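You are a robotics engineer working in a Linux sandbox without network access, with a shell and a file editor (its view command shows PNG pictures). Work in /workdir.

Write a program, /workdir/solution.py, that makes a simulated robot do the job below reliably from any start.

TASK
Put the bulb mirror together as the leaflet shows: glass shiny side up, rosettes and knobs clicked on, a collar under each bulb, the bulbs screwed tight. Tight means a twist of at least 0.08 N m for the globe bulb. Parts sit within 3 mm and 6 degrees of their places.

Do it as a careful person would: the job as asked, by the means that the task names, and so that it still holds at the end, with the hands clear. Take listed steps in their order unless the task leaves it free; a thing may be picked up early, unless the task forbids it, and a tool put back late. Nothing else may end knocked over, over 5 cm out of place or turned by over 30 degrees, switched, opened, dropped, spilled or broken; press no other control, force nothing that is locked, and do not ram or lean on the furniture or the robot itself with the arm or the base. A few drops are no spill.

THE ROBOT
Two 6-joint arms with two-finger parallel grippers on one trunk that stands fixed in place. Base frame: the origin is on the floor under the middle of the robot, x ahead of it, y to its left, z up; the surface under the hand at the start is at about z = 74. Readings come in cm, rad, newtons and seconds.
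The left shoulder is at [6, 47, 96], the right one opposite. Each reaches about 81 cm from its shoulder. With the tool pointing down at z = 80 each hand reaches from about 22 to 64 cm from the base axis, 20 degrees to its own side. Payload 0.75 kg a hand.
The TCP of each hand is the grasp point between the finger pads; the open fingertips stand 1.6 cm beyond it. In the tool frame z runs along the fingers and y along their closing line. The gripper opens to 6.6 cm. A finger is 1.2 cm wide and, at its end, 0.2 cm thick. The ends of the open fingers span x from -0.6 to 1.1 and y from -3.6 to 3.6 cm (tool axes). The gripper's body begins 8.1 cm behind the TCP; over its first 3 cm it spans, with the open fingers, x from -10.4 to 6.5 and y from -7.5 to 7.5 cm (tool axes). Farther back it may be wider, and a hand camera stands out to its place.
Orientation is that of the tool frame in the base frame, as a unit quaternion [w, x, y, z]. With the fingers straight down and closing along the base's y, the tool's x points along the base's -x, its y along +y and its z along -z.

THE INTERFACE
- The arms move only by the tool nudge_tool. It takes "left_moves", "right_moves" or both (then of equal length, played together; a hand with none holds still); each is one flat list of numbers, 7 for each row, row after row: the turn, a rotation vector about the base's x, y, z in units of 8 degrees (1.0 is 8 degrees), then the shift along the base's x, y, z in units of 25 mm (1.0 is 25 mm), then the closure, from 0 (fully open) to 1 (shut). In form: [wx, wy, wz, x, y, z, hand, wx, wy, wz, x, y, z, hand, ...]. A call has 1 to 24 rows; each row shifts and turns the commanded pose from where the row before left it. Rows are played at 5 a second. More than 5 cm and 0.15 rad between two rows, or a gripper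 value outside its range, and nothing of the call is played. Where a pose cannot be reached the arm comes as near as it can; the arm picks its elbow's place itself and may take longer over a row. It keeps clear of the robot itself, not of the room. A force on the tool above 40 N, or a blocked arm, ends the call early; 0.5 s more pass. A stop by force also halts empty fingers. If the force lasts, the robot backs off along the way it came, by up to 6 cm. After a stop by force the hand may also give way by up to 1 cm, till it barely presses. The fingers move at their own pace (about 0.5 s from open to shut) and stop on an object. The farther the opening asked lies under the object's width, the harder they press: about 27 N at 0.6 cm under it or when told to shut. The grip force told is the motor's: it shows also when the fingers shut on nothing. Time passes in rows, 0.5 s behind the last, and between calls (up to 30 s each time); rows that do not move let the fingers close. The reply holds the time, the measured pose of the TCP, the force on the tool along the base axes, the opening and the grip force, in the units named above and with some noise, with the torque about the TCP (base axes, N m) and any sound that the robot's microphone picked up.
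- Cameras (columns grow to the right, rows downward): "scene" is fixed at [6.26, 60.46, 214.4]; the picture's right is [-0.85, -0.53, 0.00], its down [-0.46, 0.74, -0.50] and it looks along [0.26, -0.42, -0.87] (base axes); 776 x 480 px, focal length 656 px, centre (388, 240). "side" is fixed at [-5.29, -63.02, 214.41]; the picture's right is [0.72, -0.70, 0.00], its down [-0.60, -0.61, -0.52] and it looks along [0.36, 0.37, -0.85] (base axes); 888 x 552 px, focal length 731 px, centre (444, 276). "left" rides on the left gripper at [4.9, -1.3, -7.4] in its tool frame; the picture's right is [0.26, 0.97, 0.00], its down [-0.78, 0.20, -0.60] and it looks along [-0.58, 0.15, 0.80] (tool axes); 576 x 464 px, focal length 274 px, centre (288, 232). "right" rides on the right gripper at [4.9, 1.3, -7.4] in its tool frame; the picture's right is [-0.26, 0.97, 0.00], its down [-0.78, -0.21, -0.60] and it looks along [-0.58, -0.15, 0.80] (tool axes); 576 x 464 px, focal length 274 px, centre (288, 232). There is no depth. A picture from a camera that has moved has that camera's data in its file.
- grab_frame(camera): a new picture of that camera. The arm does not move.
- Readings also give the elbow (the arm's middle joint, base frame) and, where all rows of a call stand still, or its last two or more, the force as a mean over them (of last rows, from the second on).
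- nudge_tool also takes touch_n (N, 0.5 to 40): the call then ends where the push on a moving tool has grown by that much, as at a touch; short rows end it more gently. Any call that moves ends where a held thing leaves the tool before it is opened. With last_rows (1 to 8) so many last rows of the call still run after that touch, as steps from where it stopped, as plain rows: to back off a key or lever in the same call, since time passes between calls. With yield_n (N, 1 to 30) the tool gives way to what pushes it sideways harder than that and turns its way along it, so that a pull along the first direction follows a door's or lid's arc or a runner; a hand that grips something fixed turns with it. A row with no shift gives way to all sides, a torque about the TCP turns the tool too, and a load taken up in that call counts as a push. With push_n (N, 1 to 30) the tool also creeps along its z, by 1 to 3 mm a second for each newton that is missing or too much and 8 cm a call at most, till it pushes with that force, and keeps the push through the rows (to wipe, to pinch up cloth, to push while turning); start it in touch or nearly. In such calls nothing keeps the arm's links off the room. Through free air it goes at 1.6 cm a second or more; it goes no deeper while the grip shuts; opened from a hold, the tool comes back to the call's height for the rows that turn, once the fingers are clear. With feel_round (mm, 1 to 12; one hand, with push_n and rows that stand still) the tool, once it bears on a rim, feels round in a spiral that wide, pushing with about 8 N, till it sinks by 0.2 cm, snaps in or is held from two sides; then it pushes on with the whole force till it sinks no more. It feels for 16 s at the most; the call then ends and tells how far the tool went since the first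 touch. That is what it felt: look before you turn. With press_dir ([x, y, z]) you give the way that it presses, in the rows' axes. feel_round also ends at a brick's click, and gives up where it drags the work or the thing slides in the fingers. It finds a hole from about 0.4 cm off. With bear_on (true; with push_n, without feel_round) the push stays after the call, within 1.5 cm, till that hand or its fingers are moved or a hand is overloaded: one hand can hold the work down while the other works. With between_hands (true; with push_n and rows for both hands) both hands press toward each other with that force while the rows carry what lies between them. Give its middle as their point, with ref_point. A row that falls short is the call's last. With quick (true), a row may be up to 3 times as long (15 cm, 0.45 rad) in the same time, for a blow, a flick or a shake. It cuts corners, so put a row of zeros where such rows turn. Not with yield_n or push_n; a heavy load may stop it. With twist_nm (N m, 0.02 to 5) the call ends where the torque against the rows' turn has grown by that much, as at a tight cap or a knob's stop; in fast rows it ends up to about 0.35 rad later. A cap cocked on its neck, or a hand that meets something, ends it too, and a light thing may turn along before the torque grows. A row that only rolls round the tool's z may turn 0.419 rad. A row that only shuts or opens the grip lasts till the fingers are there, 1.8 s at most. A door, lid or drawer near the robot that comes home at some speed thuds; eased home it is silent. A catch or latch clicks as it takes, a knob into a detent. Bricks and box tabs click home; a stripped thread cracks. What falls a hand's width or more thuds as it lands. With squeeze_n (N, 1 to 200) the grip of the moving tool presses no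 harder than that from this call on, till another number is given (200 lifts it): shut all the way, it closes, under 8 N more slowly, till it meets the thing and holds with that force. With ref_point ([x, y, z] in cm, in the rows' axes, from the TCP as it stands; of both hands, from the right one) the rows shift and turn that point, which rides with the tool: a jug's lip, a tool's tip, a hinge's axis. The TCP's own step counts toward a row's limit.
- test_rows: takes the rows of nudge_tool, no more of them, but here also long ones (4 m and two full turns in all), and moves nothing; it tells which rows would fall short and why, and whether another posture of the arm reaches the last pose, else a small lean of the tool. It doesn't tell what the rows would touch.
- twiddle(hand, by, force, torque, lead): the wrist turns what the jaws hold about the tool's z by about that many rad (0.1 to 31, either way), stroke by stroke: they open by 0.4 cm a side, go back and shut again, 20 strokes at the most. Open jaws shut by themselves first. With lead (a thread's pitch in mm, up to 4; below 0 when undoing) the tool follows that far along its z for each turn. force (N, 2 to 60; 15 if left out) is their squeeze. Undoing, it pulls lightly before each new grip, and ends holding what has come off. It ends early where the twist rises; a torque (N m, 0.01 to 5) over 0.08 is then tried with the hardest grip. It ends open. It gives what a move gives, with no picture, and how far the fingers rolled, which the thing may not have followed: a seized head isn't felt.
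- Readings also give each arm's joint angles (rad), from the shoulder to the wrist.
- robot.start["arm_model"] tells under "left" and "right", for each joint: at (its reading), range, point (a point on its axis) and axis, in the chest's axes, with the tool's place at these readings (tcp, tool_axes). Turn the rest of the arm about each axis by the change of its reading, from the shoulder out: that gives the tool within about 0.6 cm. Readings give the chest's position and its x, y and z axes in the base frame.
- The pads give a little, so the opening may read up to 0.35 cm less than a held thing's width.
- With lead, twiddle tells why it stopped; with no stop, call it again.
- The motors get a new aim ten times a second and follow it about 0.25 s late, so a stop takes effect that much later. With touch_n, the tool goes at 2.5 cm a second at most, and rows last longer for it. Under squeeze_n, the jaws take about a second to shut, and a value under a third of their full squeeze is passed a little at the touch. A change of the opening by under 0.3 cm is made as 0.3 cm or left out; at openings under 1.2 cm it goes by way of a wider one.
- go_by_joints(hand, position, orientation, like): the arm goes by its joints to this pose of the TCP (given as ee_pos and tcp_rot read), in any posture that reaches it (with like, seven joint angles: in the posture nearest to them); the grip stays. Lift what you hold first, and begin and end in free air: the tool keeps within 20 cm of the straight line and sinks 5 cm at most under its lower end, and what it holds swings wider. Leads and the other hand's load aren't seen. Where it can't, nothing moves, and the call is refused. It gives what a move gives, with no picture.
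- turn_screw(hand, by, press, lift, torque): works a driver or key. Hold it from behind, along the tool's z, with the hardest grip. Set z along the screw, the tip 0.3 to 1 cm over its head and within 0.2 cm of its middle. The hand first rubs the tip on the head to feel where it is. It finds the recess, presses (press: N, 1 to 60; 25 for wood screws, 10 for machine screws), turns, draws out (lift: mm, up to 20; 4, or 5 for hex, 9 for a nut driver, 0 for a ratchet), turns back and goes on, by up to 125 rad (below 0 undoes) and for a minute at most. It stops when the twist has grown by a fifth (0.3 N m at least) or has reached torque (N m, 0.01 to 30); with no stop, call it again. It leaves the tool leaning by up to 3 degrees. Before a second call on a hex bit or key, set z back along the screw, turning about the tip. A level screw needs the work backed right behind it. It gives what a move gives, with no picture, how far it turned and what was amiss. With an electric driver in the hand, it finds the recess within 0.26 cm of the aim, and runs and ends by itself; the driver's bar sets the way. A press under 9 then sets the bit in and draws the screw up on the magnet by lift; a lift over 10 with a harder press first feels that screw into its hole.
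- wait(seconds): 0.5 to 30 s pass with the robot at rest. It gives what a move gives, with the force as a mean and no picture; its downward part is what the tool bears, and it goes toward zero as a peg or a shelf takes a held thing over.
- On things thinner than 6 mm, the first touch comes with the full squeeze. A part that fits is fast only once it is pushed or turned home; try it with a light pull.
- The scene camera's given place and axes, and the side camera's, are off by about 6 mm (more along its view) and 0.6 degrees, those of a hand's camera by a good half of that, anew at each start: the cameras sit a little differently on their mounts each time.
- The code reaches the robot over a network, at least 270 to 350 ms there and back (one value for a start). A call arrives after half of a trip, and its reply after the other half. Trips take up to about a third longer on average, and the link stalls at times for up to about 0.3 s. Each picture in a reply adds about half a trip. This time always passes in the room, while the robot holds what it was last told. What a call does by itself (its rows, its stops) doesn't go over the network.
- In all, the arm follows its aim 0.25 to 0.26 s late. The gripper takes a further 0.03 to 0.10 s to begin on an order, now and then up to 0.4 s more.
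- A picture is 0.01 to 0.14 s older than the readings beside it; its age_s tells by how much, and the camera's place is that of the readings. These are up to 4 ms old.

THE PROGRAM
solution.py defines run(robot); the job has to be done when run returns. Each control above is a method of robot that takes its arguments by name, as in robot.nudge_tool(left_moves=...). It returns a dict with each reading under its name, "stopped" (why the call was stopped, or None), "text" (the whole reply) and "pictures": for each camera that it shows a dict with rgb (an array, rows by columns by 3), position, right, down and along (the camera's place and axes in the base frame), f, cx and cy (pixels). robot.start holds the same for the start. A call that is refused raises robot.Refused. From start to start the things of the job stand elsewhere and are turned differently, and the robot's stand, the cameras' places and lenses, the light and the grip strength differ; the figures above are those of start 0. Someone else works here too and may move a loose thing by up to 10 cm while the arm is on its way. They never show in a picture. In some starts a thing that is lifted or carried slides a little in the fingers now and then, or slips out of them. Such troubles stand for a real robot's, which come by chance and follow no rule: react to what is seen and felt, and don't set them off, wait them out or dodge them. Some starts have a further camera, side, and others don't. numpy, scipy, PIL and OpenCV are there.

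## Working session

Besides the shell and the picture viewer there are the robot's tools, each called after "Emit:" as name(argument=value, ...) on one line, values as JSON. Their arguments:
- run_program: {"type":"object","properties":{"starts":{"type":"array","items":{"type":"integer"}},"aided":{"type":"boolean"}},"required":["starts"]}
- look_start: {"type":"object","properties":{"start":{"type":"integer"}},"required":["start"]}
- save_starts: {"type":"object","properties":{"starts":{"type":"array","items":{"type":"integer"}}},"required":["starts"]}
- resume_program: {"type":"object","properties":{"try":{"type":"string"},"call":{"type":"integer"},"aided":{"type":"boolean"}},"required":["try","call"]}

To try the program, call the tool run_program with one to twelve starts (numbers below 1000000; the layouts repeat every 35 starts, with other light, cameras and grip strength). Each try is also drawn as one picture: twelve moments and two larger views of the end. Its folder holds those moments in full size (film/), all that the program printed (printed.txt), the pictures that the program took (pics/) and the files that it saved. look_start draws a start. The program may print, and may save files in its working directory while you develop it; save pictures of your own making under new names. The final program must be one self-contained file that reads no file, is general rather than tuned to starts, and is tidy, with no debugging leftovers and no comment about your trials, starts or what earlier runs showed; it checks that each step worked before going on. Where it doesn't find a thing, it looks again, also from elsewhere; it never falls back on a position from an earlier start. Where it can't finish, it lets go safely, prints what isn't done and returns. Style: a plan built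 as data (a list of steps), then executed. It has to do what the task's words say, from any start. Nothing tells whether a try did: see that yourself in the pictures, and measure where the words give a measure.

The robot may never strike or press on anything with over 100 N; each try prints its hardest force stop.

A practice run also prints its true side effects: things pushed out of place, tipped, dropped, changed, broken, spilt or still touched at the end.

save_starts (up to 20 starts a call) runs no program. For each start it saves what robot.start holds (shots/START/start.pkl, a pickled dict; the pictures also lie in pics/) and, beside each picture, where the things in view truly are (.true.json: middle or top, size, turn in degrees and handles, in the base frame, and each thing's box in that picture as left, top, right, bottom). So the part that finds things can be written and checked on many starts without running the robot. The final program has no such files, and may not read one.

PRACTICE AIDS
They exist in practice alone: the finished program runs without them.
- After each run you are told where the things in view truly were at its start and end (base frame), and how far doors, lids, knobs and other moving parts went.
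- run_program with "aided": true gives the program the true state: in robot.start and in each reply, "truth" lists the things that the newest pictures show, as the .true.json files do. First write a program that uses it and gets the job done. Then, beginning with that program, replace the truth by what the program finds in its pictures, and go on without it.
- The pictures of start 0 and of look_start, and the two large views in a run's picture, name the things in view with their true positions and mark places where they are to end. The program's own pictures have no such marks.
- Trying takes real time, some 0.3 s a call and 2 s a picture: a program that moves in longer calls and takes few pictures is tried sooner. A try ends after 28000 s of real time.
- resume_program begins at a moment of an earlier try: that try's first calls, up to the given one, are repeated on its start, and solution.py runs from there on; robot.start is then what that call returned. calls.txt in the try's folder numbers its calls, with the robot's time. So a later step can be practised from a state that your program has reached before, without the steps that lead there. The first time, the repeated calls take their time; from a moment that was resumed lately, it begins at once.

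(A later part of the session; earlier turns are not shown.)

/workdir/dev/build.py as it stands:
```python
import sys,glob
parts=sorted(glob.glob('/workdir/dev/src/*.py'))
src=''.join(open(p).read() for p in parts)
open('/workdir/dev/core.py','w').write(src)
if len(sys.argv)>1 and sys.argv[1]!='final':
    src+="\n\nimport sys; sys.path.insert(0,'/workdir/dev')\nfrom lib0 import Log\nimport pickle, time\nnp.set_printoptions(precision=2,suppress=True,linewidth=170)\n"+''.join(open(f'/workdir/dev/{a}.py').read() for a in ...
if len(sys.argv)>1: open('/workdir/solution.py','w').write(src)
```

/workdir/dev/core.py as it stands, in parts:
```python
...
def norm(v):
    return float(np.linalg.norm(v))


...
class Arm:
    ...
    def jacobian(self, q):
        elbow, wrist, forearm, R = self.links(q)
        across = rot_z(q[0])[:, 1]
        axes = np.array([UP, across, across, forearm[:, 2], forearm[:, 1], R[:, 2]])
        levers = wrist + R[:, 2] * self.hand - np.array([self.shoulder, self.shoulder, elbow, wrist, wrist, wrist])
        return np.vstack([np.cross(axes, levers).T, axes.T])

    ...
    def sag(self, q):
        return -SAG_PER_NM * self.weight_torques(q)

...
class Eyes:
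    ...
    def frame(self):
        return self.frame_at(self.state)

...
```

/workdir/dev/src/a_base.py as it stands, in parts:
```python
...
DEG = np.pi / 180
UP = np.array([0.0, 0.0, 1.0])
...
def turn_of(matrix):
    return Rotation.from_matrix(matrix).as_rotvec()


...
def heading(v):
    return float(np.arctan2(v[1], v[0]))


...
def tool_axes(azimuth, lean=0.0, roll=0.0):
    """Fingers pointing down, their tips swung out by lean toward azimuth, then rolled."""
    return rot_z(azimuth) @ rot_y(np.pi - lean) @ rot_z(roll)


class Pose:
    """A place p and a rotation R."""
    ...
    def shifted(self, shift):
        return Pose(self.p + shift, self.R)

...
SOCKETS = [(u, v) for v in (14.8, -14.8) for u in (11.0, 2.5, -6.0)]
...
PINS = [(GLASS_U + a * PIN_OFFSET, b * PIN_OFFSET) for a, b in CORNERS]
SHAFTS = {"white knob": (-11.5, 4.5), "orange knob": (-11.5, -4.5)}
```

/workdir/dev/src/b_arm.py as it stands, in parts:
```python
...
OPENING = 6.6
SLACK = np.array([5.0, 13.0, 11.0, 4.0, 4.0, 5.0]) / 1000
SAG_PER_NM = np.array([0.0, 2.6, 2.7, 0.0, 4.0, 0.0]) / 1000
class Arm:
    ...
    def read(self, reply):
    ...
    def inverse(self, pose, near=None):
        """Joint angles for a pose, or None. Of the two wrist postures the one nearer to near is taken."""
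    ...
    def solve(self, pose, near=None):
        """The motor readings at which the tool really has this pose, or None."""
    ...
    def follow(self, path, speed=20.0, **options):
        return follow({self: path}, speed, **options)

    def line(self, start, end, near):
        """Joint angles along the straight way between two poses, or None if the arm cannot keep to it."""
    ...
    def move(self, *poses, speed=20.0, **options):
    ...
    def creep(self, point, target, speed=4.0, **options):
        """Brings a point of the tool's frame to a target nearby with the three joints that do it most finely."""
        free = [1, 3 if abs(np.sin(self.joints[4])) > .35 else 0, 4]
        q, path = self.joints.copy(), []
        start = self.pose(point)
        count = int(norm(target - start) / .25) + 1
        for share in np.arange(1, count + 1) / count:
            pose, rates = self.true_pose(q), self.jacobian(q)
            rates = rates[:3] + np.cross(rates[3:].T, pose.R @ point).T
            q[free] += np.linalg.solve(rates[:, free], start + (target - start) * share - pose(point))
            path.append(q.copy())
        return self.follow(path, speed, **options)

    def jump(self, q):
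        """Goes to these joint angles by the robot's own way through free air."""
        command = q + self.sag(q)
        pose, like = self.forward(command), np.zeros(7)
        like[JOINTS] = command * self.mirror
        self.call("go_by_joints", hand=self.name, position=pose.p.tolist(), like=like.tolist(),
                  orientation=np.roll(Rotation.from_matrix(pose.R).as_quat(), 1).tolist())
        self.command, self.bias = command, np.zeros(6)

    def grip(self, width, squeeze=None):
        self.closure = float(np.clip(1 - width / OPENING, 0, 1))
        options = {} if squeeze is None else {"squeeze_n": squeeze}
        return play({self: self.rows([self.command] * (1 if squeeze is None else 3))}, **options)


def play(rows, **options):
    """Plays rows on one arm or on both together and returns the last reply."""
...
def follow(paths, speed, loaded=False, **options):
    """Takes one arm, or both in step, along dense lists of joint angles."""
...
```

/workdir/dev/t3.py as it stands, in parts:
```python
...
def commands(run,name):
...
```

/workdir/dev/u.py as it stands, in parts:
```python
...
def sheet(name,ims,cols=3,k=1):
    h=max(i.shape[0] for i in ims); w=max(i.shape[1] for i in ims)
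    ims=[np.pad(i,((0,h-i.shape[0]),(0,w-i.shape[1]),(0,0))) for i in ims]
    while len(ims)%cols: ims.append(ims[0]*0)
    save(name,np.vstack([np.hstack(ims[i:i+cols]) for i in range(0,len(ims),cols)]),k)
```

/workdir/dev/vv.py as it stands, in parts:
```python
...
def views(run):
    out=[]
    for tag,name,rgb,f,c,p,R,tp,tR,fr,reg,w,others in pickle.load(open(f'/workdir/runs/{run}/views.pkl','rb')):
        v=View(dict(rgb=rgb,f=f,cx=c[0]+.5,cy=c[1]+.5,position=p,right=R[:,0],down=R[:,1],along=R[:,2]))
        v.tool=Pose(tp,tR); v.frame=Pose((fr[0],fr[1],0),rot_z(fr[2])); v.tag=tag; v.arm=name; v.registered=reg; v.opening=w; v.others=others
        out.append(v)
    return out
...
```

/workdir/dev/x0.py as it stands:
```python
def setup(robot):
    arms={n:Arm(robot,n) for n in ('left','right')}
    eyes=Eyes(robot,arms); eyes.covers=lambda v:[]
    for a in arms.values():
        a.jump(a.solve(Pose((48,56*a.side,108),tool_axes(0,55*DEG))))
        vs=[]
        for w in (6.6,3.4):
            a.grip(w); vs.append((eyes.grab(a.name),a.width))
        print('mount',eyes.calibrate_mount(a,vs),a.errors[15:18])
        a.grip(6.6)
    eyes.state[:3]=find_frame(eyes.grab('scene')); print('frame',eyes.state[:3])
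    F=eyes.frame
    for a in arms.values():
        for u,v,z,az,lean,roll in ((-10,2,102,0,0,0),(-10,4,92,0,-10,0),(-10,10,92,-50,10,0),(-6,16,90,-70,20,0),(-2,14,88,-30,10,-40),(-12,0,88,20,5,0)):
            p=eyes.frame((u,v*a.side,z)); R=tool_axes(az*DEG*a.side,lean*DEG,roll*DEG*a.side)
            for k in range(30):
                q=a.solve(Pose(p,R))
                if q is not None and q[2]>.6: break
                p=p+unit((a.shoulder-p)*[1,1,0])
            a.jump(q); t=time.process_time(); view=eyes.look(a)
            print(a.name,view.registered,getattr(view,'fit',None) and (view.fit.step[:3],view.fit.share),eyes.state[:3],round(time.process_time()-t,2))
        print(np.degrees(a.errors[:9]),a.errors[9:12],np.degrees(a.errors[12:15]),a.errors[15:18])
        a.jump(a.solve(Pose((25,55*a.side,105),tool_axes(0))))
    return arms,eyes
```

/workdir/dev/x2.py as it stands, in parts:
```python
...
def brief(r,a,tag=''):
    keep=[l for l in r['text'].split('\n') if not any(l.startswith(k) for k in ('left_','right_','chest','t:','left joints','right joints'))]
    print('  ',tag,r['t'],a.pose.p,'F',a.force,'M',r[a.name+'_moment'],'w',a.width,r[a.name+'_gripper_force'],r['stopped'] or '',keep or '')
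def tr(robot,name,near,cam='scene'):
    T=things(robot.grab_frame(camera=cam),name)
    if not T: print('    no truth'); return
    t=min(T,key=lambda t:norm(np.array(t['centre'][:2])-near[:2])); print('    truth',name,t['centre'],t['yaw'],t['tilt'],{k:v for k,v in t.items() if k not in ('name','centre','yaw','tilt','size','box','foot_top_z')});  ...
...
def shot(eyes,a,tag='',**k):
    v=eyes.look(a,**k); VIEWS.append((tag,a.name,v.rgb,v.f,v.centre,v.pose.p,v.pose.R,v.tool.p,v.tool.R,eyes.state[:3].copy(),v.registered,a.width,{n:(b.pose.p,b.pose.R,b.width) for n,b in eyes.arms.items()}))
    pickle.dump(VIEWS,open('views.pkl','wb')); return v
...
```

View /workdir/v/a.png

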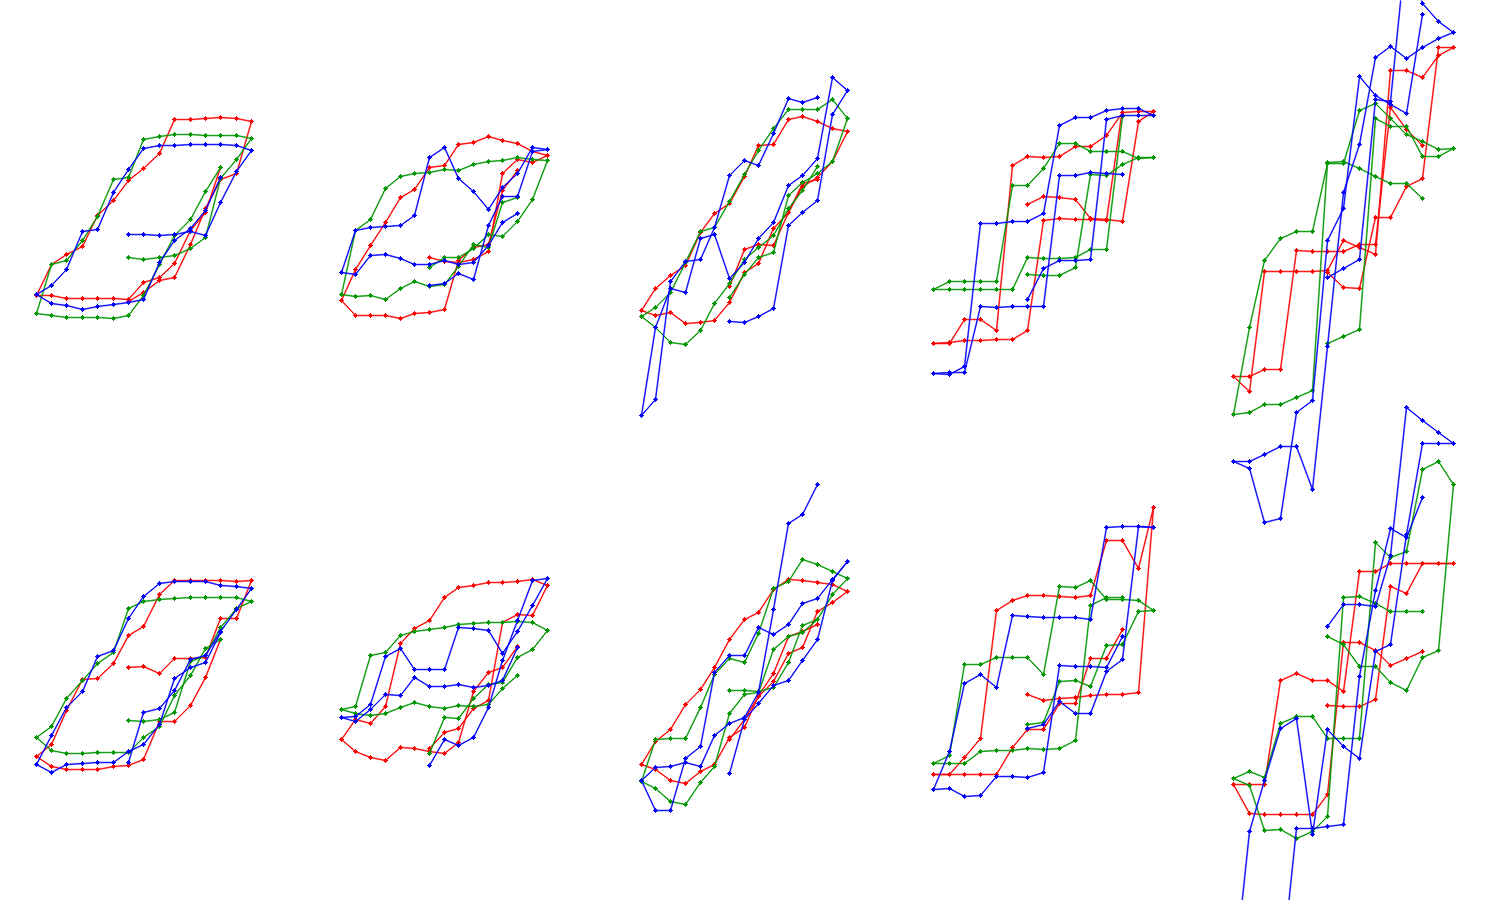

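```bash
cd /workdir/dev; python3 - <<'E'
from t3 import *
np.set_printoptions(precision=2)
for run,name in (('009_start76','left'),('009_start76','right'),('011_start146','right')):
    a,out=commands('/workdir/runs/'+run,name)
    T=[];E=[]
    for n,c,q,F,M,t,rows in out:
        if n=='go_by_joints': continue
        J=a.jacobian(q); T.append(J[:3].T@F/100+J[3:].T@M); E.append((c-q-a.sag(q))*1000)
        if norm(F)>7: print(F,'tau',T[-1],'ten',E[-1].round(0))
    T=np.array(T);E=np.array(E)
    print(run,[np.polyfit(T[:,j],E[:,j],1).round(1) for j in range(6)],[round(np.corrcoef(T[:,j],E[:,j])[0,1],2) for j in range(6)])
E
```

```text
[ 7.50 -4.20 -4.70] tau [ 0.77  0.75 -2.15  0.19 -1.47  0.01] ten [-15.00 -13.00   8.00  -5.00  12.00  -8.00]
[ 8.10 -3.30 -5.60] tau [ 1.27  0.95 -2.06  0.39 -1.54  0.03] ten [-22.00 -15.00  17.00  -8.00   2.00  -2.00]
[ 9.60  0.30 -2.20] tau [ 2.65 -0.02 -2.02  0.88 -1.07  0.03] ten [-37.00 -11.00  13.00 -13.00   3.00  -1.00]
[ 9.40  1.80 -1.00] tau [ 2.94 -0.36 -1.76  1.09 -0.89  0.03] ten [-41.00  -9.00  13.00 -10.00  -2.00  -2.00]
[-6.20  6.50 14.50] tau [-0.55 -3.34  1.20 -0.34  1.79 -0.11] ten [  -1.00  188.00  -24.00   59.00 -147.00  -48.00]
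009_start76 [array([-11.50,  -5.60]), array([-43.10,  20.30]), array([-7.30, -8.10]), array([-30.60,  14.50]), array([-54.20, -29.00]), array([ 94.70, -10.80])] [np.float64(-0.79), np.float64(-0.43), np.float64(-0.26), np.float64(-0.45), np.float64(-0.45), np.float64(0.21)]
[ 8.60  4.70 -3.20] tau [-1.64  0.11 -2.46 -0.53 -1.67 -0.02] ten [ 22.00 -17.00  13.00   5.00   6.00   6.00]
[ 8.20  0.60 -1.70] tau [-2.79 -0.18 -1.73 -0.98 -1.09  0.02] ten [ 35.00 -12.00  10.00  13.00   4.00   1.00]
[ 9.40  1.80 -1.90] tau [-2.84 -0.12 -2.06 -1.02 -1.13 -0.03] ten [ 49.00 -11.00   7.00  20.00   7.00  -1.00]
[ 8.70 -1.90 -1.60] tau [-3.62  0.07 -0.97 -1.29 -0.64  0.08] ten [ 52.00 -10.00   7.00  15.00  -0.00   4.00]
[-4.20 -7.00 11.80] tau [ 0.39 -3.38  0.86  0.27  1.83  0.10] ten [  64.00  185.00  -80.00  -46.00 -136.00   61.00]
[-3.80 -7.30 11.70] tau [ 0.12 -3.46  0.82  0.06  1.83  0.02] ten [  63.00  182.00  -76.00  -39.00 -131.00   54.00]
009_start76 [array([-1.90, 36.80]), array([-38.30,  26.30]), array([-20.70, -21.80]), array([-23.80, -10.70]), array([-46.00, -34.70]), array([-105.60,   19.60])] [np.float64(-0.07), np.float64(-0.57), np.float64(-0.65), np.float64(-0.45), np.float64(-0.64), np.float64(-0.17)]
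011_start146 [array([-2.50,  0.80]), array([-4.30,  5.90]), array([-2.40,  2.20]), array([-4.20,  0.30]), array([-4.80,  0.60]), array([ 3.30, -1.90])] [np.float64(-0.22), np.float64(-0.28), np.float64(-0.4), np.float64(-0.22), np.float64(-0.48), np.float64(0.06)]
```

```bash
cd /workdir/dev; python3 - <<'E'
s=open('src/b_arm.py').read()
s=s.replace("SLACK = np.array([5.0, 13.0, 11.0, 4.0, 4.0, 5.0]) / 1000","SLACK = np.array([6.5, 12.0, 7.0, 3.5, 3.0, 4.0]) / 1000\nGIVE_PER_NM = np.array([12.0, 4.0, 5.0, 12.0, 6.0, 20.0]) / 1000")
s=s.replace("        free = [1, 3 if abs(np.sin(self.joints[4])) > .35 else 0, 4]\n","")
s=s.replace("q[free] += np.linalg.solve(rates[:, free],","q[:3] += np.linalg.solve(rates[:, :3],")
s=s.replace("    def jump(self, q):",'''    def lean_on(self, point, force):
        """Adds this much force (N) at a point of the tool's frame to what the tool presses with."""
        rates = self.jacobian(self.joints)
        rates = rates[:3] + np.cross(rates[3:].T, self.pose.R @ point).T
        change = GIVE_PER_NM * (rates.T @ force) / 100
        rows = self.rows([self.command + change * share for share in (.5, 1)])
        self.command = self.command + change
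        return play({self: rows})

    def jump(self, q):''')
open('src/b_arm.py','w').write(s)
s=open('src/a_base.py').read()
s=s.replace('SHAFTS = {"white knob": (-11.5, 4.5), "orange knob": (-11.5, -4.5)}','SHAFTS = {"white knob": (-12.0, 4.5), "orange knob": (-12.0, -4.5)}')
open('src/a_base.py','w').write(s)
E
cat > x6.py <<'E'
TIP=np.array([.35,0,1.6])
def at(point,p,R): return Pose(p-R@point,R)
def aim(a,pt,T,within=.04,tries=6,tag=''):
    out=tag
    for i in range(tries+1):
        e=a.pose(pt)-T; out+=' [%.1f %.1f %.1f]'%tuple(e*10)
        if (norm(e[:2])<within and abs(e[2])<.12) or i==tries: break
        a.creep(pt,T)
    print(out)
def goto(a,P,safe=92):
    if a.pose.p[2]<safe-1: a.move(a.pose.shifted(UP*(safe-a.pose.p[2])))
    H=P.shifted(UP*max(0,safe-P.p[2]))
    path=a.line(a.pose,H,a.joints)
    if path is None: a.jump(a.solve(H))
    else: a.follow(path)
def pick(a,eyes,base,az,lean,w,h=.2,sq=20):
    R=tool_axes(az,lean); p=base+UP*(h+.5*np.sin(lean)); P=at(TIP,p,R)
    goto(a,P); a.grip(w); a.move(P.shifted(UP*4)); shot(eyes,a,'pre'); a.move(P.shifted(UP*.3),speed=6); aim(a,TIP,p,.06,3,'pick')
    brief(a.grip(0,sq),a,'grip'); pt=a.pose.inverse()(base); pt[1]=0; shot(eyes,a,'grip',register=False); a.move(a.pose.shifted(UP*8),speed=10); return pt
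def setdown(a,eyes,pt,uv,ztop,zend,az,lean,off=(0,0),steps=8):
    R=tool_axes(az,lean); T=eyes.frame((*uv,ztop+.3)); goto(a,at(pt,T,R)); a.move(at(pt,T+UP*2,R),speed=10); v=shot(eyes,a,'above'); print('reg',v.registered)
    T=eyes.frame((*uv,ztop+.3))+np.array([*off,0]); a.move(at(pt,T+UP*.3,R),speed=5); aim(a,pt,T,tag='aim'); shot(eyes,a,'aimed',register=False)
    while T[2]>zend-.3:
        T=T-UP*.2; r=a.creep(pt,T); e=a.pose(pt)-T; print('   z %.2f'%a.pose(pt)[2],e*10,a.force,r.get('sound',''))
        if e[2]>.3: break
    for i in range(steps):
        r=a.lean_on(pt,-UP*4); brief(r,a,'push z %.2f'%a.pose(pt)[2])
        if 'click' in r['text']: break
    shot(eyes,a,'pushed',register=False)
    if steps: a.lean_on(pt,UP*4*(i+1))
def release(a,eyes,w):
    a.grip(w,200); a.bias=a.bias*0; a.move(a.pose.shifted(UP*5),speed=8); shot(eyes,a,'after')
def e_press(robot):
    arms,eyes=setup(robot); a=arms['left']; F=eyes.frame
    pt=pick(a,eyes,np.array([37.4,38.9,74.8]),-30*DEG,0,4.4)
    setdown(a,eyes,pt,PINS[2],79.7,79.0,-40*DEG,0); release(a,eyes,4.4); tr(robot,'rosette',F((*PINS[2],0)))
    pt=pick(a,eyes,np.array([36.4,44.6,74.8]),-10*DEG,30*DEG,4.4)
    setdown(a,eyes,pt,PINS[0],79.7,79.0,-35*DEG,30*DEG,off=(.1,.1)); release(a,eyes,4.4); tr(robot,'rosette',F((*PINS[0],0)))
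    pt=pick(a,eyes,np.array([31.68,30.43,74.8]),-90*DEG,0,4.2,h=.5)
    setdown(a,eyes,pt,SHAFTS['white knob'],78.5,77.5,-50*DEG,0); release(a,eyes,4.2)
def strokes(robot,a,eyes,sock,lean,A,n,sq=10):
    c=eyes.frame((*SOCKETS[sock],83.8)); az=heading(c-a.shoulder); G=np.array([.2,0,0]) if lean else np.zeros(3); tot=0
    def pose(al): return at(G,c*[1,1,0]+UP*max(82.9,83.8-.3*tot/6.28-.1),tool_axes(az+al,lean))
    def arc(a0,a1): return [pose(x) for x in np.linspace(a0,a1,int(abs(a1-a0)/.15)+2)[1:]]
    a.grip(6.4); a.move(*arc(0,A),speed=25)
    for k in range(n):
        t0=a.reply['t']; e0=a.pose(G)-pose(A).p-pose(A).R@G
        a.grip(0,sq); w=a.width; r=a.move(*arc(A,-A),speed=25,loaded=True); tot+=2*A; e1=a.pose(G)-pose(-A).p-pose(-A).R@G
        print('  stroke %.0f w %.2f %.2f'%(tot/DEG,w,a.width),e0,e1,'F',a.force,'M',r['right_moment'],'lag %.3f'%turn_of(a.pose.R@pose(-A).R.T)[2],r['stopped'] or '',r.get('sound',''),end='')
        a.grip(6.4,200); a.move(*arc(-A,A),speed=25); print(' t %.1f'%(a.reply['t']-t0),end=''); tr(robot,'globe',c)
def e_screw(robot):
    arms,eyes=setup(robot); a=arms['right']; F=eyes.frame
    for base,sock,lean in (((40.8,-20.9),3,25),((36.8,-27.5),5,0)):
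        pt=pick(a,eyes,np.array([*base,74.8]),30*DEG,lean*DEG,5.6,h=.9)
        setdown(a,eyes,pt,SOCKETS[sock],79.6,77.42,35*DEG,lean*DEG,steps=0); release(a,eyes,5.6); tr(robot,'collar',F((*SOCKETS[sock],0)))
    for k,(sock,lean,A,n) in enumerate(((3,30,45,15),(5,0,120,6))):
        g=np.array([49.8,-20.9-6.6*k,80.2]); R=tool_axes(80*DEG,lean*DEG); P=at(np.array([.2,0,0]),g,R)
        goto(a,P,95); a.grip(6.6); a.move(P,speed=8); a.grip(0,15); pt=a.pose.inverse()(g-UP*5.45); pt[1]=0; a.move(P.shifted(UP*12),speed=10)
        az=heading(F((*SOCKETS[sock],0))-a.shoulder)
        setdown(a,eyes,pt,SOCKETS[sock],79.6,78.35,az,lean*DEG,steps=0); a.grip(6.6,200); a.bias=a.bias*0; tr(robot,'globe',a.pose.p)
        strokes(robot,a,eyes,sock,lean*DEG,A*DEG,n); a.move(a.pose.shifted(UP*8),speed=10); shot(eyes,a,'after')
    tr(robot,'frame',F.p)
EXP={3:e_press,4:e_screw}
E
python3 build.py x0 x2 x6; sed -i 's/^            print(a.name,view.registered.*$/            pass/; s/^        print(np.degrees(a.errors.*$/        pass/' x0.py; sed -i 's/t=time.process_time(); view=eyes.look(a)/view=eyes.look(a)/' x0.py;  python3 build.py x0 x2 x6
```

```text
(no output)
```

Emit:
run_program(starts=[111,146], aided=true)

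```text
start 111: the program ran to its end; ended at 113 s after 84 calls; force stops 1, the hardest at 41 N; side effects: none; picture: runs/012_start111/film.png
truly, at the start (base frame, cm): bulb mirror frame middle [45.0, 4.3, 76.8], turned -90.0 degrees; square looking glass middle [50.5, 36.3, 76.8], turned -90.0 degrees; bulb collar middle [40.8, -20.9, 75.9], turned -90.0 degrees; bulb collar middle [36.8, -27.5, 75.9], turned -42.0 degrees; bulb collar middle [41.6, -35.3, 75.9], turned 82.0 degrees; bulb collar middle [28.5, -19.8, 75.7], turned 37.0 degrees; bulb collar middle [28.3, -27.1, 75.6], turned 74.0 degrees; bulb collar middle [31.4, -34.9, 75.9], turned 48.0 degrees; globe bulb middle [66.2, -35.5, 75.7], turned -163.0 degrees; globe bulb middle [62.3, -38.3, 75.7], turned -10.0 degrees; globe bulb middle [71.2, -22.4, 75.7], turned -31.0 degrees; globe bulb middle [49.8, -20.9, 78.6], turned -90.0 degrees; globe bulb middle [49.8, -27.5, 78.6], turned -90.0 degrees; globe bulb middle [49.8, -34.1, 78.6], turned -90.0 degrees; corner rosette middle [36.4, 44.6, 75.5], turned 21.0 degrees; corner rosette middle [37.4, 38.9, 75.5], turned -90.0 degrees
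truly, at the end (base frame, cm): bulb mirror frame middle [45.0, 4.3, 76.8], turned -90.0 degrees; square looking glass middle [50.5, 36.3, 76.8], turned -90.0 degrees; bulb collar middle [40.8, -20.9, 75.9], turned -90.0 degrees; bulb collar middle [36.8, -27.5, 75.9], turned -42.0 degrees; bulb collar middle [41.6, -35.3, 75.9], turned 82.0 degrees; bulb collar middle [28.5, -19.8, 75.7], turned 37.0 degrees; bulb collar middle [28.3, -27.1, 75.6], turned 74.0 degrees; bulb collar middle [31.4, -34.9, 75.9], turned 48.0 degrees; globe bulb middle [66.2, -35.5, 75.7], turned -163.0 degrees; globe bulb middle [62.3, -38.3, 75.7], turned -10.0 degrees; globe bulb middle [71.2, -22.4, 75.7], turned -31.0 degrees; globe bulb middle [49.8, -20.9, 78.6], turned -90.0 degrees; globe bulb middle [49.8, -27.5, 78.6], turned -90.0 degrees; globe bulb middle [49.8, -34.1, 78.6], turned -90.0 degrees; corner rosette middle [36.4, 44.6, 75.5], turned 21.0 degrees; corner rosette middle [37.4, 14.4, 79.5], turned -101.0 degrees
6.4  1.   0. ]
pick [-0.5 -0.8 1.9] [-0.6 -0.7 0.7] [0.1 -0.9 0.7] [1.3 -0.4 0.7]
   grip 66.6 [38.03 38.94 76.67] F [-2.2   0.67  8.68] M [0.21, 0.12, 0.02] w 2.9 17.7  
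reg 170
aim [-0.1 1.3 2.6] [0.9 0.1 -0.4] [1.3 -1.1 -0.4] [-0.7 0.6 1.2] [-0.6 0.4 -0.4] [-0.4 -0.1 -0.1]
   z 79.78 [-0.22 -0.12 -0.22] [-2.4  2.7  0.8] 
   z 79.68 [ 1.04 -0.65  0.75] [-2.4  2.  -0.3] 
   z 79.38 [ 0.01 -0.09 -0.21] [ 0.1 -0.3  1.4] 
   z 79.16 [-0.33  0.47 -0.39] [-2.8  3.4  1.5] 
   z 78.98 [-0.36  0.33 -0.18] [-3.8  2.8  1.7] 
   z 78.91 [-0.16  0.13  1.12] [-4.8  4.9  3.3] 
   z 78.89 [-0.11  0.09  2.94] [-5.5  5.4  5.8] 
   push z 78.78 92.5 [37.86 14.08 80.63] F [-4.5  4.9  8.6] M [-0.05, 0.05, 0.03] w 2.9 17.7  ['heard: snap']
   push z 78.77 93.7 [37.87 14.07 80.62] F [-4.9  6.5 16.1] M [-0.19, 0.07, 0.04] w 2.9 17.3  
   push z 78.77 94.9 [37.88 14.07 80.62] F [-3.1  3.3 20.6] M [-0.03, 0.32, -0.07] w 2.9 17.4  
   push z 78.77 96.2 [37.88 14.07 80.62] F [-3.2  6.1 21.9] M [-0.16, 0.16, -0.05] w 2.9 17.5  
   push z 78.77 97.4 [37.88 14.07 80.62] F [-5.5  6.2 26.6] M [-0.18, 0.23, -0.05] w 2.9 17.4  
   push z 78.77 98.7 [37.89 14.07 80.62] F [-3.8  5.4 30.8] M [-0.19, 0.22, -0.09] w 2.9 18.0  
   push z 78.76 99.9 [37.89 14.07 80.61] F [-2.8  3.4 34.8] M [-0.2, 0.33, -0.1] w 2.9 17.1  
   push z 78.77 101.5 [37.87 14.07 80.62] F [ 0.4 -0.9  4.5] M [-0.1, 0.12, -0.03] w 2.9 17.8 stopped in row 2 (left hand): the force on the tool passed its limit at 41 N (the readings are from after the stop); the commanded pose is now the measured one ['stops so far: 1, the hardest at 41 N', 'stopped in row 2 (left hand): the force on the tool passed its limit at 41 N (the readings are from after the stop); the commanded pose is now the measured one']
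    truth rosette [37.4, 14.4, 79.5] -101.0 0 {}
Traceback (most recent call last):
  File "solution.py", line 841, in run
    try: EXP[START%1000//35 if START>=35 else 0](robot)
         ~~~~~~~~~~~~~~~~~~~~~~~~~~~~~~~~~~~~~~~^^^^^^^
  File "solution.py", line 880, in e_press
    pt=pick(a,eyes,np.array([36.4,44.6,74.8]),-10*DEG,30*DEG,4.4)
  File "solution.py", line 861, in pick
    goto(a,P); a.grip(w); a.move(P.shifted(UP*4)); shot(eyes,a,'pre'); a.move(P.shifted(UP*.3),speed=6); aim(a,TIP,p,.06,3,'pick')
                          ~~~~~~^^^^^^^^^^^^^^^^^
  File "solution.py", line 310, in move
    raise Trouble(f"the {self.name} arm cannot reach {np.round(pose.p)}")
<run_path>.Trouble: the left arm cannot reach [36. 45. 81.]

start 146: the program ran to its end; ended at 557 s after 281 calls; force stops 0; side effects: none; picture: runs/012_start146/film.png
truly, at the start (base frame, cm): bulb mirror frame middle [45.0, 4.3, 76.8], turned -90.0 degrees; square looking glass middle [50.5, 36.3, 76.8], turned -90.0 degrees; bulb collar middle [40.8, -20.9, 75.9], turned -90.0 degrees; bulb collar middle [36.8, -27.5, 75.9], turned -42.0 degrees; bulb collar middle [41.6, -35.3, 75.9], turned 82.0 degrees; bulb collar middle [28.5, -19.8, 75.7], turned 37.0 degrees; bulb collar middle [28.3, -27.1, 75.6], turned 74.0 degrees; bulb collar middle [31.4, -34.9, 75.9], turned 48.0 degrees; globe bulb middle [66.2, -35.5, 75.7], turned -163.0 degrees; globe bulb middle [62.3, -38.3, 75.7], turned -10.0 degrees; globe bulb middle [71.2, -22.4, 75.7], turned -31.0 degrees; globe bulb middle [49.8, -20.9, 78.6], turned -90.0 degrees; globe bulb middle [49.8, -27.5, 78.6], turned -90.0 degrees; globe bulb middle [49.8, -34.1, 78.6], turned -90.0 degrees; corner rosette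 middle [36.4, 44.6, 75.5], turned 21.0 degrees; corner rosette middle [37.4, 38.9, 75.5], turned -90.0 degrees
truly, at the end (base frame, cm): bulb mirror frame middle [44.6, 4.9, 76.8], turned -94.0 degrees; square looking glass middle [50.5, 36.3, 76.8], turned -90.0 degrees; bulb collar middle [57.2, -8.9, 79.2], turned -65.0 degrees; bulb collar middle [37.7, -9.4, 78.3], turned -29.0 degrees; bulb collar middle [41.4, -35.4, 75.9], turned 82.0 degrees; bulb collar middle [28.3, -19.9, 75.7], turned 37.0 degrees; bulb collar middle [28.1, -27.2, 75.6], turned 73.0 degrees; bulb collar middle [31.2, -35.0, 75.9], turned 48.0 degrees; globe bulb middle [66.2, -35.5, 75.7], turned -163.0 degrees; globe bulb middle [62.3, -38.3, 75.7], turned -10.0 degrees; globe bulb middle [71.2, -22.4, 75.7], turned -31.0 degrees; globe bulb middle [54.6, -10.5, 81.3], turned -139.0 degrees; globe bulb middle [37.7, -9.4, 81.5], turned 9.0 degrees; globe bulb middle [49.6, -34.2, 78.6], turned -90.0 degrees; corner rosette middle [36.4, 44.6, 75.5], turned 21.0 degrees; corner rosette middle [37.4, 38.9, 75.5], turned -90.0 degrees
troke 1080 w 4.05 4.07 [-0.08 -0.05 -0.12] [ 0.07 -0.08 -0.18] F [-3.7 -5.2 -0.8] M [0.06, 0.03, 0.33] lag 0.012   t 12.9    truth globe [55.9, -10.6, 81.3] -136.0 0 {}
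  stroke 1170 w 4.05 4.05 [ 0.09 -0.01 -0.06] [ 0.07 -0.1  -0.2 ] F [-3.3 -3.8 -0.9] M [-0.04, -0.05, 0.31] lag 0.008   t 13.0    truth globe [55.9, -10.6, 81.3] -136.0 0 {}
  stroke 1260 w 4.05 4.07 [ 0.1   0.11 -0.03] [ 0.01 -0.09 -0.08] F [-3.6 -5.7 -1. ] M [-0.05, 0.02, 0.28] lag 0.010   t 13.0    truth globe [55.9, -10.6, 81.3] -136.0 0 {}
  stroke 1350 w 4.09 4.07 [0.14 0.08 0.29] [ 0.27 -0.11  0.01] F [-3.8 -4.8 -0.9] M [0.01, 0.0, 0.28] lag 0.008   t 12.8    truth globe [55.9, -10.6, 81.3] -136.0 0 {}
reg 0
aim [2.6 0.6 3.3] [0.3 -0.7 -0.7] [-0.9 -0.3 -1.2] [0.8 1.6 0.3] [-1.3 -0.9 0.0] [-0.5 -0.2 0.7] [-0.3 -0.3 -0.3]
   z 79.81 [-0.23 -0.18  1.14] [-2.5 -3.4  0.5] 
   z 79.42 [ 0.46  0.4  -0.75] [-3.1 -3.   1. ] 
   z 79.33 [1.33 1.61 0.34] [1.2 0.4 1.2] 
   z 79.15 [-0.81 -0.71  0.45] [-0.2  0.5  1.1] 
   z 78.83 [-0.62 -1.02 -0.73] [-3.3 -2.4  0.1] 
   z 78.65 [ 0.37  0.49 -0.51] [-4.2 -4.3  0.3] 
   z 78.53 [0.28 0.69 0.29] [-3.4 -3.1  0.4] 
   z 78.27 [-0.77 -0.52 -0.26] [-3.  -4.6  1.6] 
   z 78.27 [-0.84 -0.58  1.66] [-6.9 -7.2  4. ] 
   z 78.27 [-0.82 -0.74  3.66] [-7.7 -8.4  8.7] 
    truth globe [39.0, -10.5, 82.2] -122.0 0 {}
  stroke 240 w 4.07 4.07 [ 0.06 -0.08 -0.1 ] [-0.23  0.1   0.02] F [3.3 2.  0. ] M [-0.14, 0.28, 0.06] lag 0.018   t 22.6    truth globe [38.8, -10.6, 82.0] -1.0 0 {}
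  stroke 480 w 4.07 4.07 [0.45 0.04 0.05] [-0.7   0.34  0.09] F [ 2.8  2.2 -7.6] M [-0.12, 0.21, 0.1] lag 0.018   t 23.1    truth globe [38.5, -10.7, 81.8] 122.0 0 {}
  stroke 720 w 4.00 4.03 [ 0.17 -0.05 -0.29] [-1.01  0.2  -0.22] F [  2.    1.7 -11.3] M [-0.01, 0.18, 0.09] lag 0.020   t 23.1    truth globe [38.2, -10.9, 81.6] -117.0 0 {}
  stroke 960 w 3.96 4.05 [ 0.16  0.06 -0.01] [-0.87  0.2  -0.06] F [-0.2  0.8 -6.4] M [-0.04, 0.18, 0.08] lag 0.018   t 23.1    truth globe [38.3, -10.7, 81.4] -7.0 0 {}
  stroke 1200 w 4.05 4.07 [ 0.02 -0.14 -0.08] [-0.55 -0.35 -0.05] F [-1.4 -3.8  0.4] M [-0.09, 0.04, 0.35] lag 0.019   t 23.2    truth globe [38.4, -10.7, 81.3] -138.0 0 {}
  stroke 1440 w 4.07 1.30 [0.08 0.1  0.08] [-0.42 -1.55  0.02] F [-1.5 -1.6  5.3] M [0.13, -0.11, 0.06] lag 2.334 stopped in row 16 (right hand): the held thing left the tool; the commanded pose is now the measured one  t 22.7    truth globe [37.7, -9.4, 81.5] 9.0 0 {}
    truth frame [44.6, 4.9, 76.8] -94.0 0 {}
```

```bash
cd /workdir/dev; head -c 7500 ../runs/012_start146/printed.txt | cut -c1-190; python3 - <<'E'
from vv import *
V=views('012_start146'); print([(v.tag,v.registered) for v in V])
sheet('a',[V[i].rgb for i in (1,3,4,5,9,11,13,14,15,18,19,20) if i<len(V)],4,.8)
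V=views('012_start111'); sheet('b',[v.rgb for v in V],3,.8)
E
```

```text
mount True [ 0.17 -0.02  0.7 ]
mount True [0.23 0.1  0.32]
frame [46.4  4.   0. ]
pick [1.9 -0.7 2.5] [1.3 -1.2 -0.3] [-2.0 -0.6 -1.4] [0.6 0.5 0.4]
   grip 67.2 [ 40.63 -21.1   77.61] F [ 0.21 -0.17 -0.65] M [-0.03, 0.03, -0.01] w 4.07 19.4  
reg 162
aim [0.1 0.6 3.6] [0.4 0.7 1.0] [-1.9 -0.7 -3.3] [-0.7 -0.3 -0.4] [2.5 0.8 1.8] [-0.3 -0.6 -1.5] [-1.0 -0.9 -1.0]
   z 79.63 [ 0.48 -1.41 -0.71] [-3.2 -2.5  1.4] 
   z 79.47 [-0.24  0.33 -0.26] [-4.9 -4.   0.2] 
   z 79.39 [0.56 0.94 0.93] [-4.4 -3.4  1.2] 
   z 79.43 [1.48 1.42 3.34] [-0.5  0.9  3.5] 
    truth collar [58.6, -8.7, 79.2] -61.0 90 {}
pick [0.9 0.6 3.0] [-0.4 0.3 -1.2]
   grip 107.3 [ 37.08 -27.23  77.18] F [-2.28 -1.25  0.75] M [0.01, -0.06, 0.04] w 3.92 18.0  
reg 0
aim [2.0 0.2 4.2] [0.2 -1.7 -2.1] [-0.4 -0.8 -1.7] [0.3 0.2 0.8]
   z 80.03 [2.21 2.21 3.3 ] [-2.8 -2.5  0. ] 
    truth collar [39.4, -10.0, 79.7] -34.0 36 {}
reg 214
aim [0.0 -0.1 3.4] [0.3 -0.4 0.5] [0.3 -0.4 -0.4] [-1.2 0.7 -0.7] [1.1 -0.3 1.2] [1.7 -0.2 1.6] [0.2 1.7 1.2]
   z 79.58 [-1.24  0.59 -1.23] [-0.7 -1.3  0.7] 
   z 79.38 [-0.04 -0.36 -1.24] [-4.8 -2.7  0.9] 
   z 79.24 [ 0.65  0.43 -0.62] [-5.1 -3.2  0.2] 
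   z 79.17 [ 1.43 -0.99  0.7 ] [1.6 0.7 1.3] 
   z 78.74 [-1.8   0.25 -1.63] [-3.7 -3.7  0.3] 
   z 78.80 [-0.7   0.67  0.96] [-5.7 -3.6 -0.2] 
   z 78.55 [-0.47  0.86  0.46] [-5.9 -3.8  1.2] 
   z 78.44 [0.56 1.67 1.36] [-5.6 -3.9  1.4] 
   z 78.43 [1.46 2.22 3.26] [-2.  -1.1  5.1] 
    truth globe [56.0, -10.5, 82.2] -135.0 0 {}
  stroke 90 w 4.09 4.07 [0.02 0.01 0.08] [ 0.08 -0.02  0.08] F [-1.9 -5.3 -0.8] M [0.28, -0.03, 0.04] lag -0.003   t 12.5    truth globe [56.0, -10.5, 82.1] 133.0 0 {}
  stroke 180 w 4.07 4.07 [-0.09 -0.02  0.11] [ 0.08 -0.01  0.03] F [-3.2 -4.1 -1.3] M [0.28, -0.02, 0.04] lag -0.005   t 12.9    truth globe [56.0, -10.5, 82.0] 41.0 0 {}
  stroke 270 w 4.07 4.07 [ 0.04 -0.09  0.01] [ 0.19 -0.04  0.05] F [-1.7 -2.8 -0.8] M [0.09, 0.01, 0.09] lag -0.009   t 13.0    truth globe [56.0, -10.5, 82.0] -53.0 0 {}
  stroke 360 w 4.07 4.07 [ 0.01 -0.02  0.03] [ 0.14 -0.02  0.08] F [-2.6 -4.4 -0.1] M [0.28, -0.01, 0.06] lag -0.006   t 12.9    truth globe [56.0, -10.5, 81.9] -145.0 0 {}
  stroke 450 w 4.07 4.07 [-0.03  0.06  0.03] [ 0.17 -0.02  0.08] F [-1.2 -3.4  0.2] M [0.26, -0.02, 0.02] lag 0.000   t 12.8    truth globe [56.0, -10.5, 81.8] 125.0 0 {}
  stroke 540 w 4.07 4.05 [-0.01 -0.08 -0.13] [ 0.08 -0.01 -0.07] F [-4.1 -4.6 -1. ] M [0.13, -0.08, 0.08] lag -0.001   t 12.8    truth globe [56.0, -10.5, 81.8] 34.0 0 {}
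  stroke 630 w 4.05 4.05 [ 0.   -0.02 -0.04] [ 0.18 -0.03 -0.04] F [-2.8 -4.6 -1.5] M [0.23, -0.04, 0.06] lag 0.001   t 13.0    truth globe [56.0, -10.5, 81.7] -58.0 0 {}
  stroke 720 w 4.05 4.05 [-0.1   0.09 -0.03] [ 0.22 -0.04  0.03] F [-1.4 -4.2 -0.2] M [0.28, -0.07, 0.09] lag -0.001   t 13.2    truth globe [56.0, -10.5, 81.6] -148.0 0 {}
  stroke 810 w 4.05 4.05 [ 0.11 -0.04 -0.16] [ 0.1  -0.09 -0.06] F [-2.7 -3.1 -1.4] M [0.21, -0.03, 0.05] lag -0.005   t 13.2    truth globe [55.9, -10.6, 81.5] 119.0 0 {}
  stroke 900 w 4.05 4.05 [-0.04  0.01 -0.08] [ 0.15 -0.09  0.  ] F [-3.2 -3.3  1.9] M [0.12, 0.02, 0.08] lag 0.004   t 13.3    truth globe [55.9, -10.6, 81.5] 27.0 0 {}
  stroke 990 w 4.05 4.03 [-0.1  -0.02 -0.27] [ 0.04 -0.07 -0.25] F [-4.1 -3.8 -0.4] M [0.25, 0.01, 0.07] lag 0.001   t 13.1    truth globe [55.9, -10.6, 81.4] -64.0 0 {}
  stroke 1080 w 4.05 4.07 [-0.08 -0.05 -0.12] [ 0.07 -0.08 -0.18] F [-3.7 -5.2 -0.8] M [0.06, 0.03, 0.33] lag 0.012   t 12.9    truth globe [55.9, -10.6, 81.3] -136.0 0 {}
  stroke 1170 w 4.05 4.05 [ 0.09 -0.01 -0.06] [ 0.07 -0.1  -0.2 ] F [-3.3 -3.8 -0.9] M [-0.04, -0.05, 0.31] lag 0.008   t 13.0    truth globe [55.9, -10.6, 81.3] -136.0 0 {}
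  stroke 1260 w 4.05 4.07 [ 0.1   0.11 -0.03] [ 0.01 -0.09 -0.08] F [-3.6 -5.7 -1. ] M [-0.05, 0.02, 0.28] lag 0.010   t 13.0    truth globe [55.9, -10.6, 81.3] -136.0 0 {}
  stroke 1350 w 4.09 4.07 [0.14 0.08 0.29] [ 0.27 -0.11  0.01] F [-3.8 -4.8 -0.9] M [0.01, 0.0, 0.28] lag 0.008   t 12.8    truth globe [55.9, -10.6, 81.3] -136.0 0 {}
reg 0
aim [2.6 0.6 3.3] [0.3 -0.7 -0.7] [-0.9 -0.3 -1.2] [0.8 1.6 0.3] [-1.3 -0.9 0.0] [-0.5 -0.2 0.7] [-0.3 -0.3 -0.3]
   z 79.81 [-0.23 -0.18  1.14] [-2.5 -3.4  0.5] 
   z 79.42 [ 0.46  0.4  -0.75] [-3.1 -3.   1. ] 
   z 79.33 [1.33 1.61 0.34] [1.2 0.4 1.2] 
   z 79.15 [-0.81 -0.71  0.45] [-0.2  0.5  1.1] 
   z 78.83 [-0.62 -1.02 -0.73] [-3.3 -2.4  0.1] 
   z 78.65 [ 0.37  0.49 -0.51] [-4.2 -4.3  0.3] 
   z 78.53 [0.28 0.69 0.29] [-3.4 -3.1  0.4] 
   z 78.27 [-0.77 -0.52 -0.26] [-3.  -4.6  1.6] 
   z 78.27 [-0.84 -0.58  1.66] [-6.9 -7.2  4. ] 
   z 78.27 [-0.82 -0.74  3.66] [-7.7 -8.4  8.7] 
    truth globe [39.0, -10.5, 82.2] -122.0 0 {}
  stroke 240 w 4.07 4.07 [ 0.06 -0.08 -0.1 ] [-0.23  0.1   0.02] F [3.3 2.  0. ] M [-0.14, 0.28, 0.06] lag 0.018   t 22.6    truth globe [38.8, -10.6, 82.0] -1.0 0 {}
  stroke 480 w 4.07 4.07 [0.45 0.04 0.05] [-0.7   0.34  0.09] F [ 2.8  2.2 -7.6] M [-0.12, 0.21, 0.1] lag 0.018   t 23.1    truth globe [38.5, -10.7, 81.8] 122.0 0 {}
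  stroke 720 w 4.00 4.03 [ 0.17 -0.05 -0.29] [-1.01  0.2  -0.22] F [  2.    1.7 -11.3] M [-0.01, 0.18, 0.09] lag 0.020   t 23.1    truth globe [38.2, -10.9, 81.6] -117.0 0 {}
  stroke 960 w 3.96 4.05 [ 0.16  0.06 -0.01] [-0.87  0.2  -0.06] F [-0.2  0.8 -6.4] M [-0.04, 0.18, 0.08] lag 0.018   t 23.1    truth globe [38.3, -10.7, 81.4] -7.0 0 {}
  stroke 1200 w 4.05 4.07 [ 0.02 -0.14 -0.08] [-0.55 -0.35 -0.05] F [-1.4 -3.8  0.4] M [-0.09, 0.04, 0.35] lag 0.019   t 23.2    truth globe [38.4, -10.7, 81.3] -138.0 0 {}
  stroke 1440 w 4.07 1.30 [0.08 0.1  0.08] [-0.42 -1.55  0.02] F [-1.5 -1.6  5.3] M [0.13, -0.11, 0.06] lag 2.334 stopped in row 16 (right hand): the held thing left the tool; the commanded 
    truth frame [44.6, 4.9, 76.8] -94.0 0 {}
[('pre', 0), ('grip', 0), ('above', 162), ('aimed', 0), ('pushed', 0), ('after', 191), ('pre', 0), ('grip', 0), ('above', 0), ('aimed', 0), ('pushed', 0), ('after', 239), ('above', 214), ('aimed', 0), ('pushed', 0), ('after', 0), ('above', 0), ('aimed', 0), ('pushed', 0), ('after', 0)]
```

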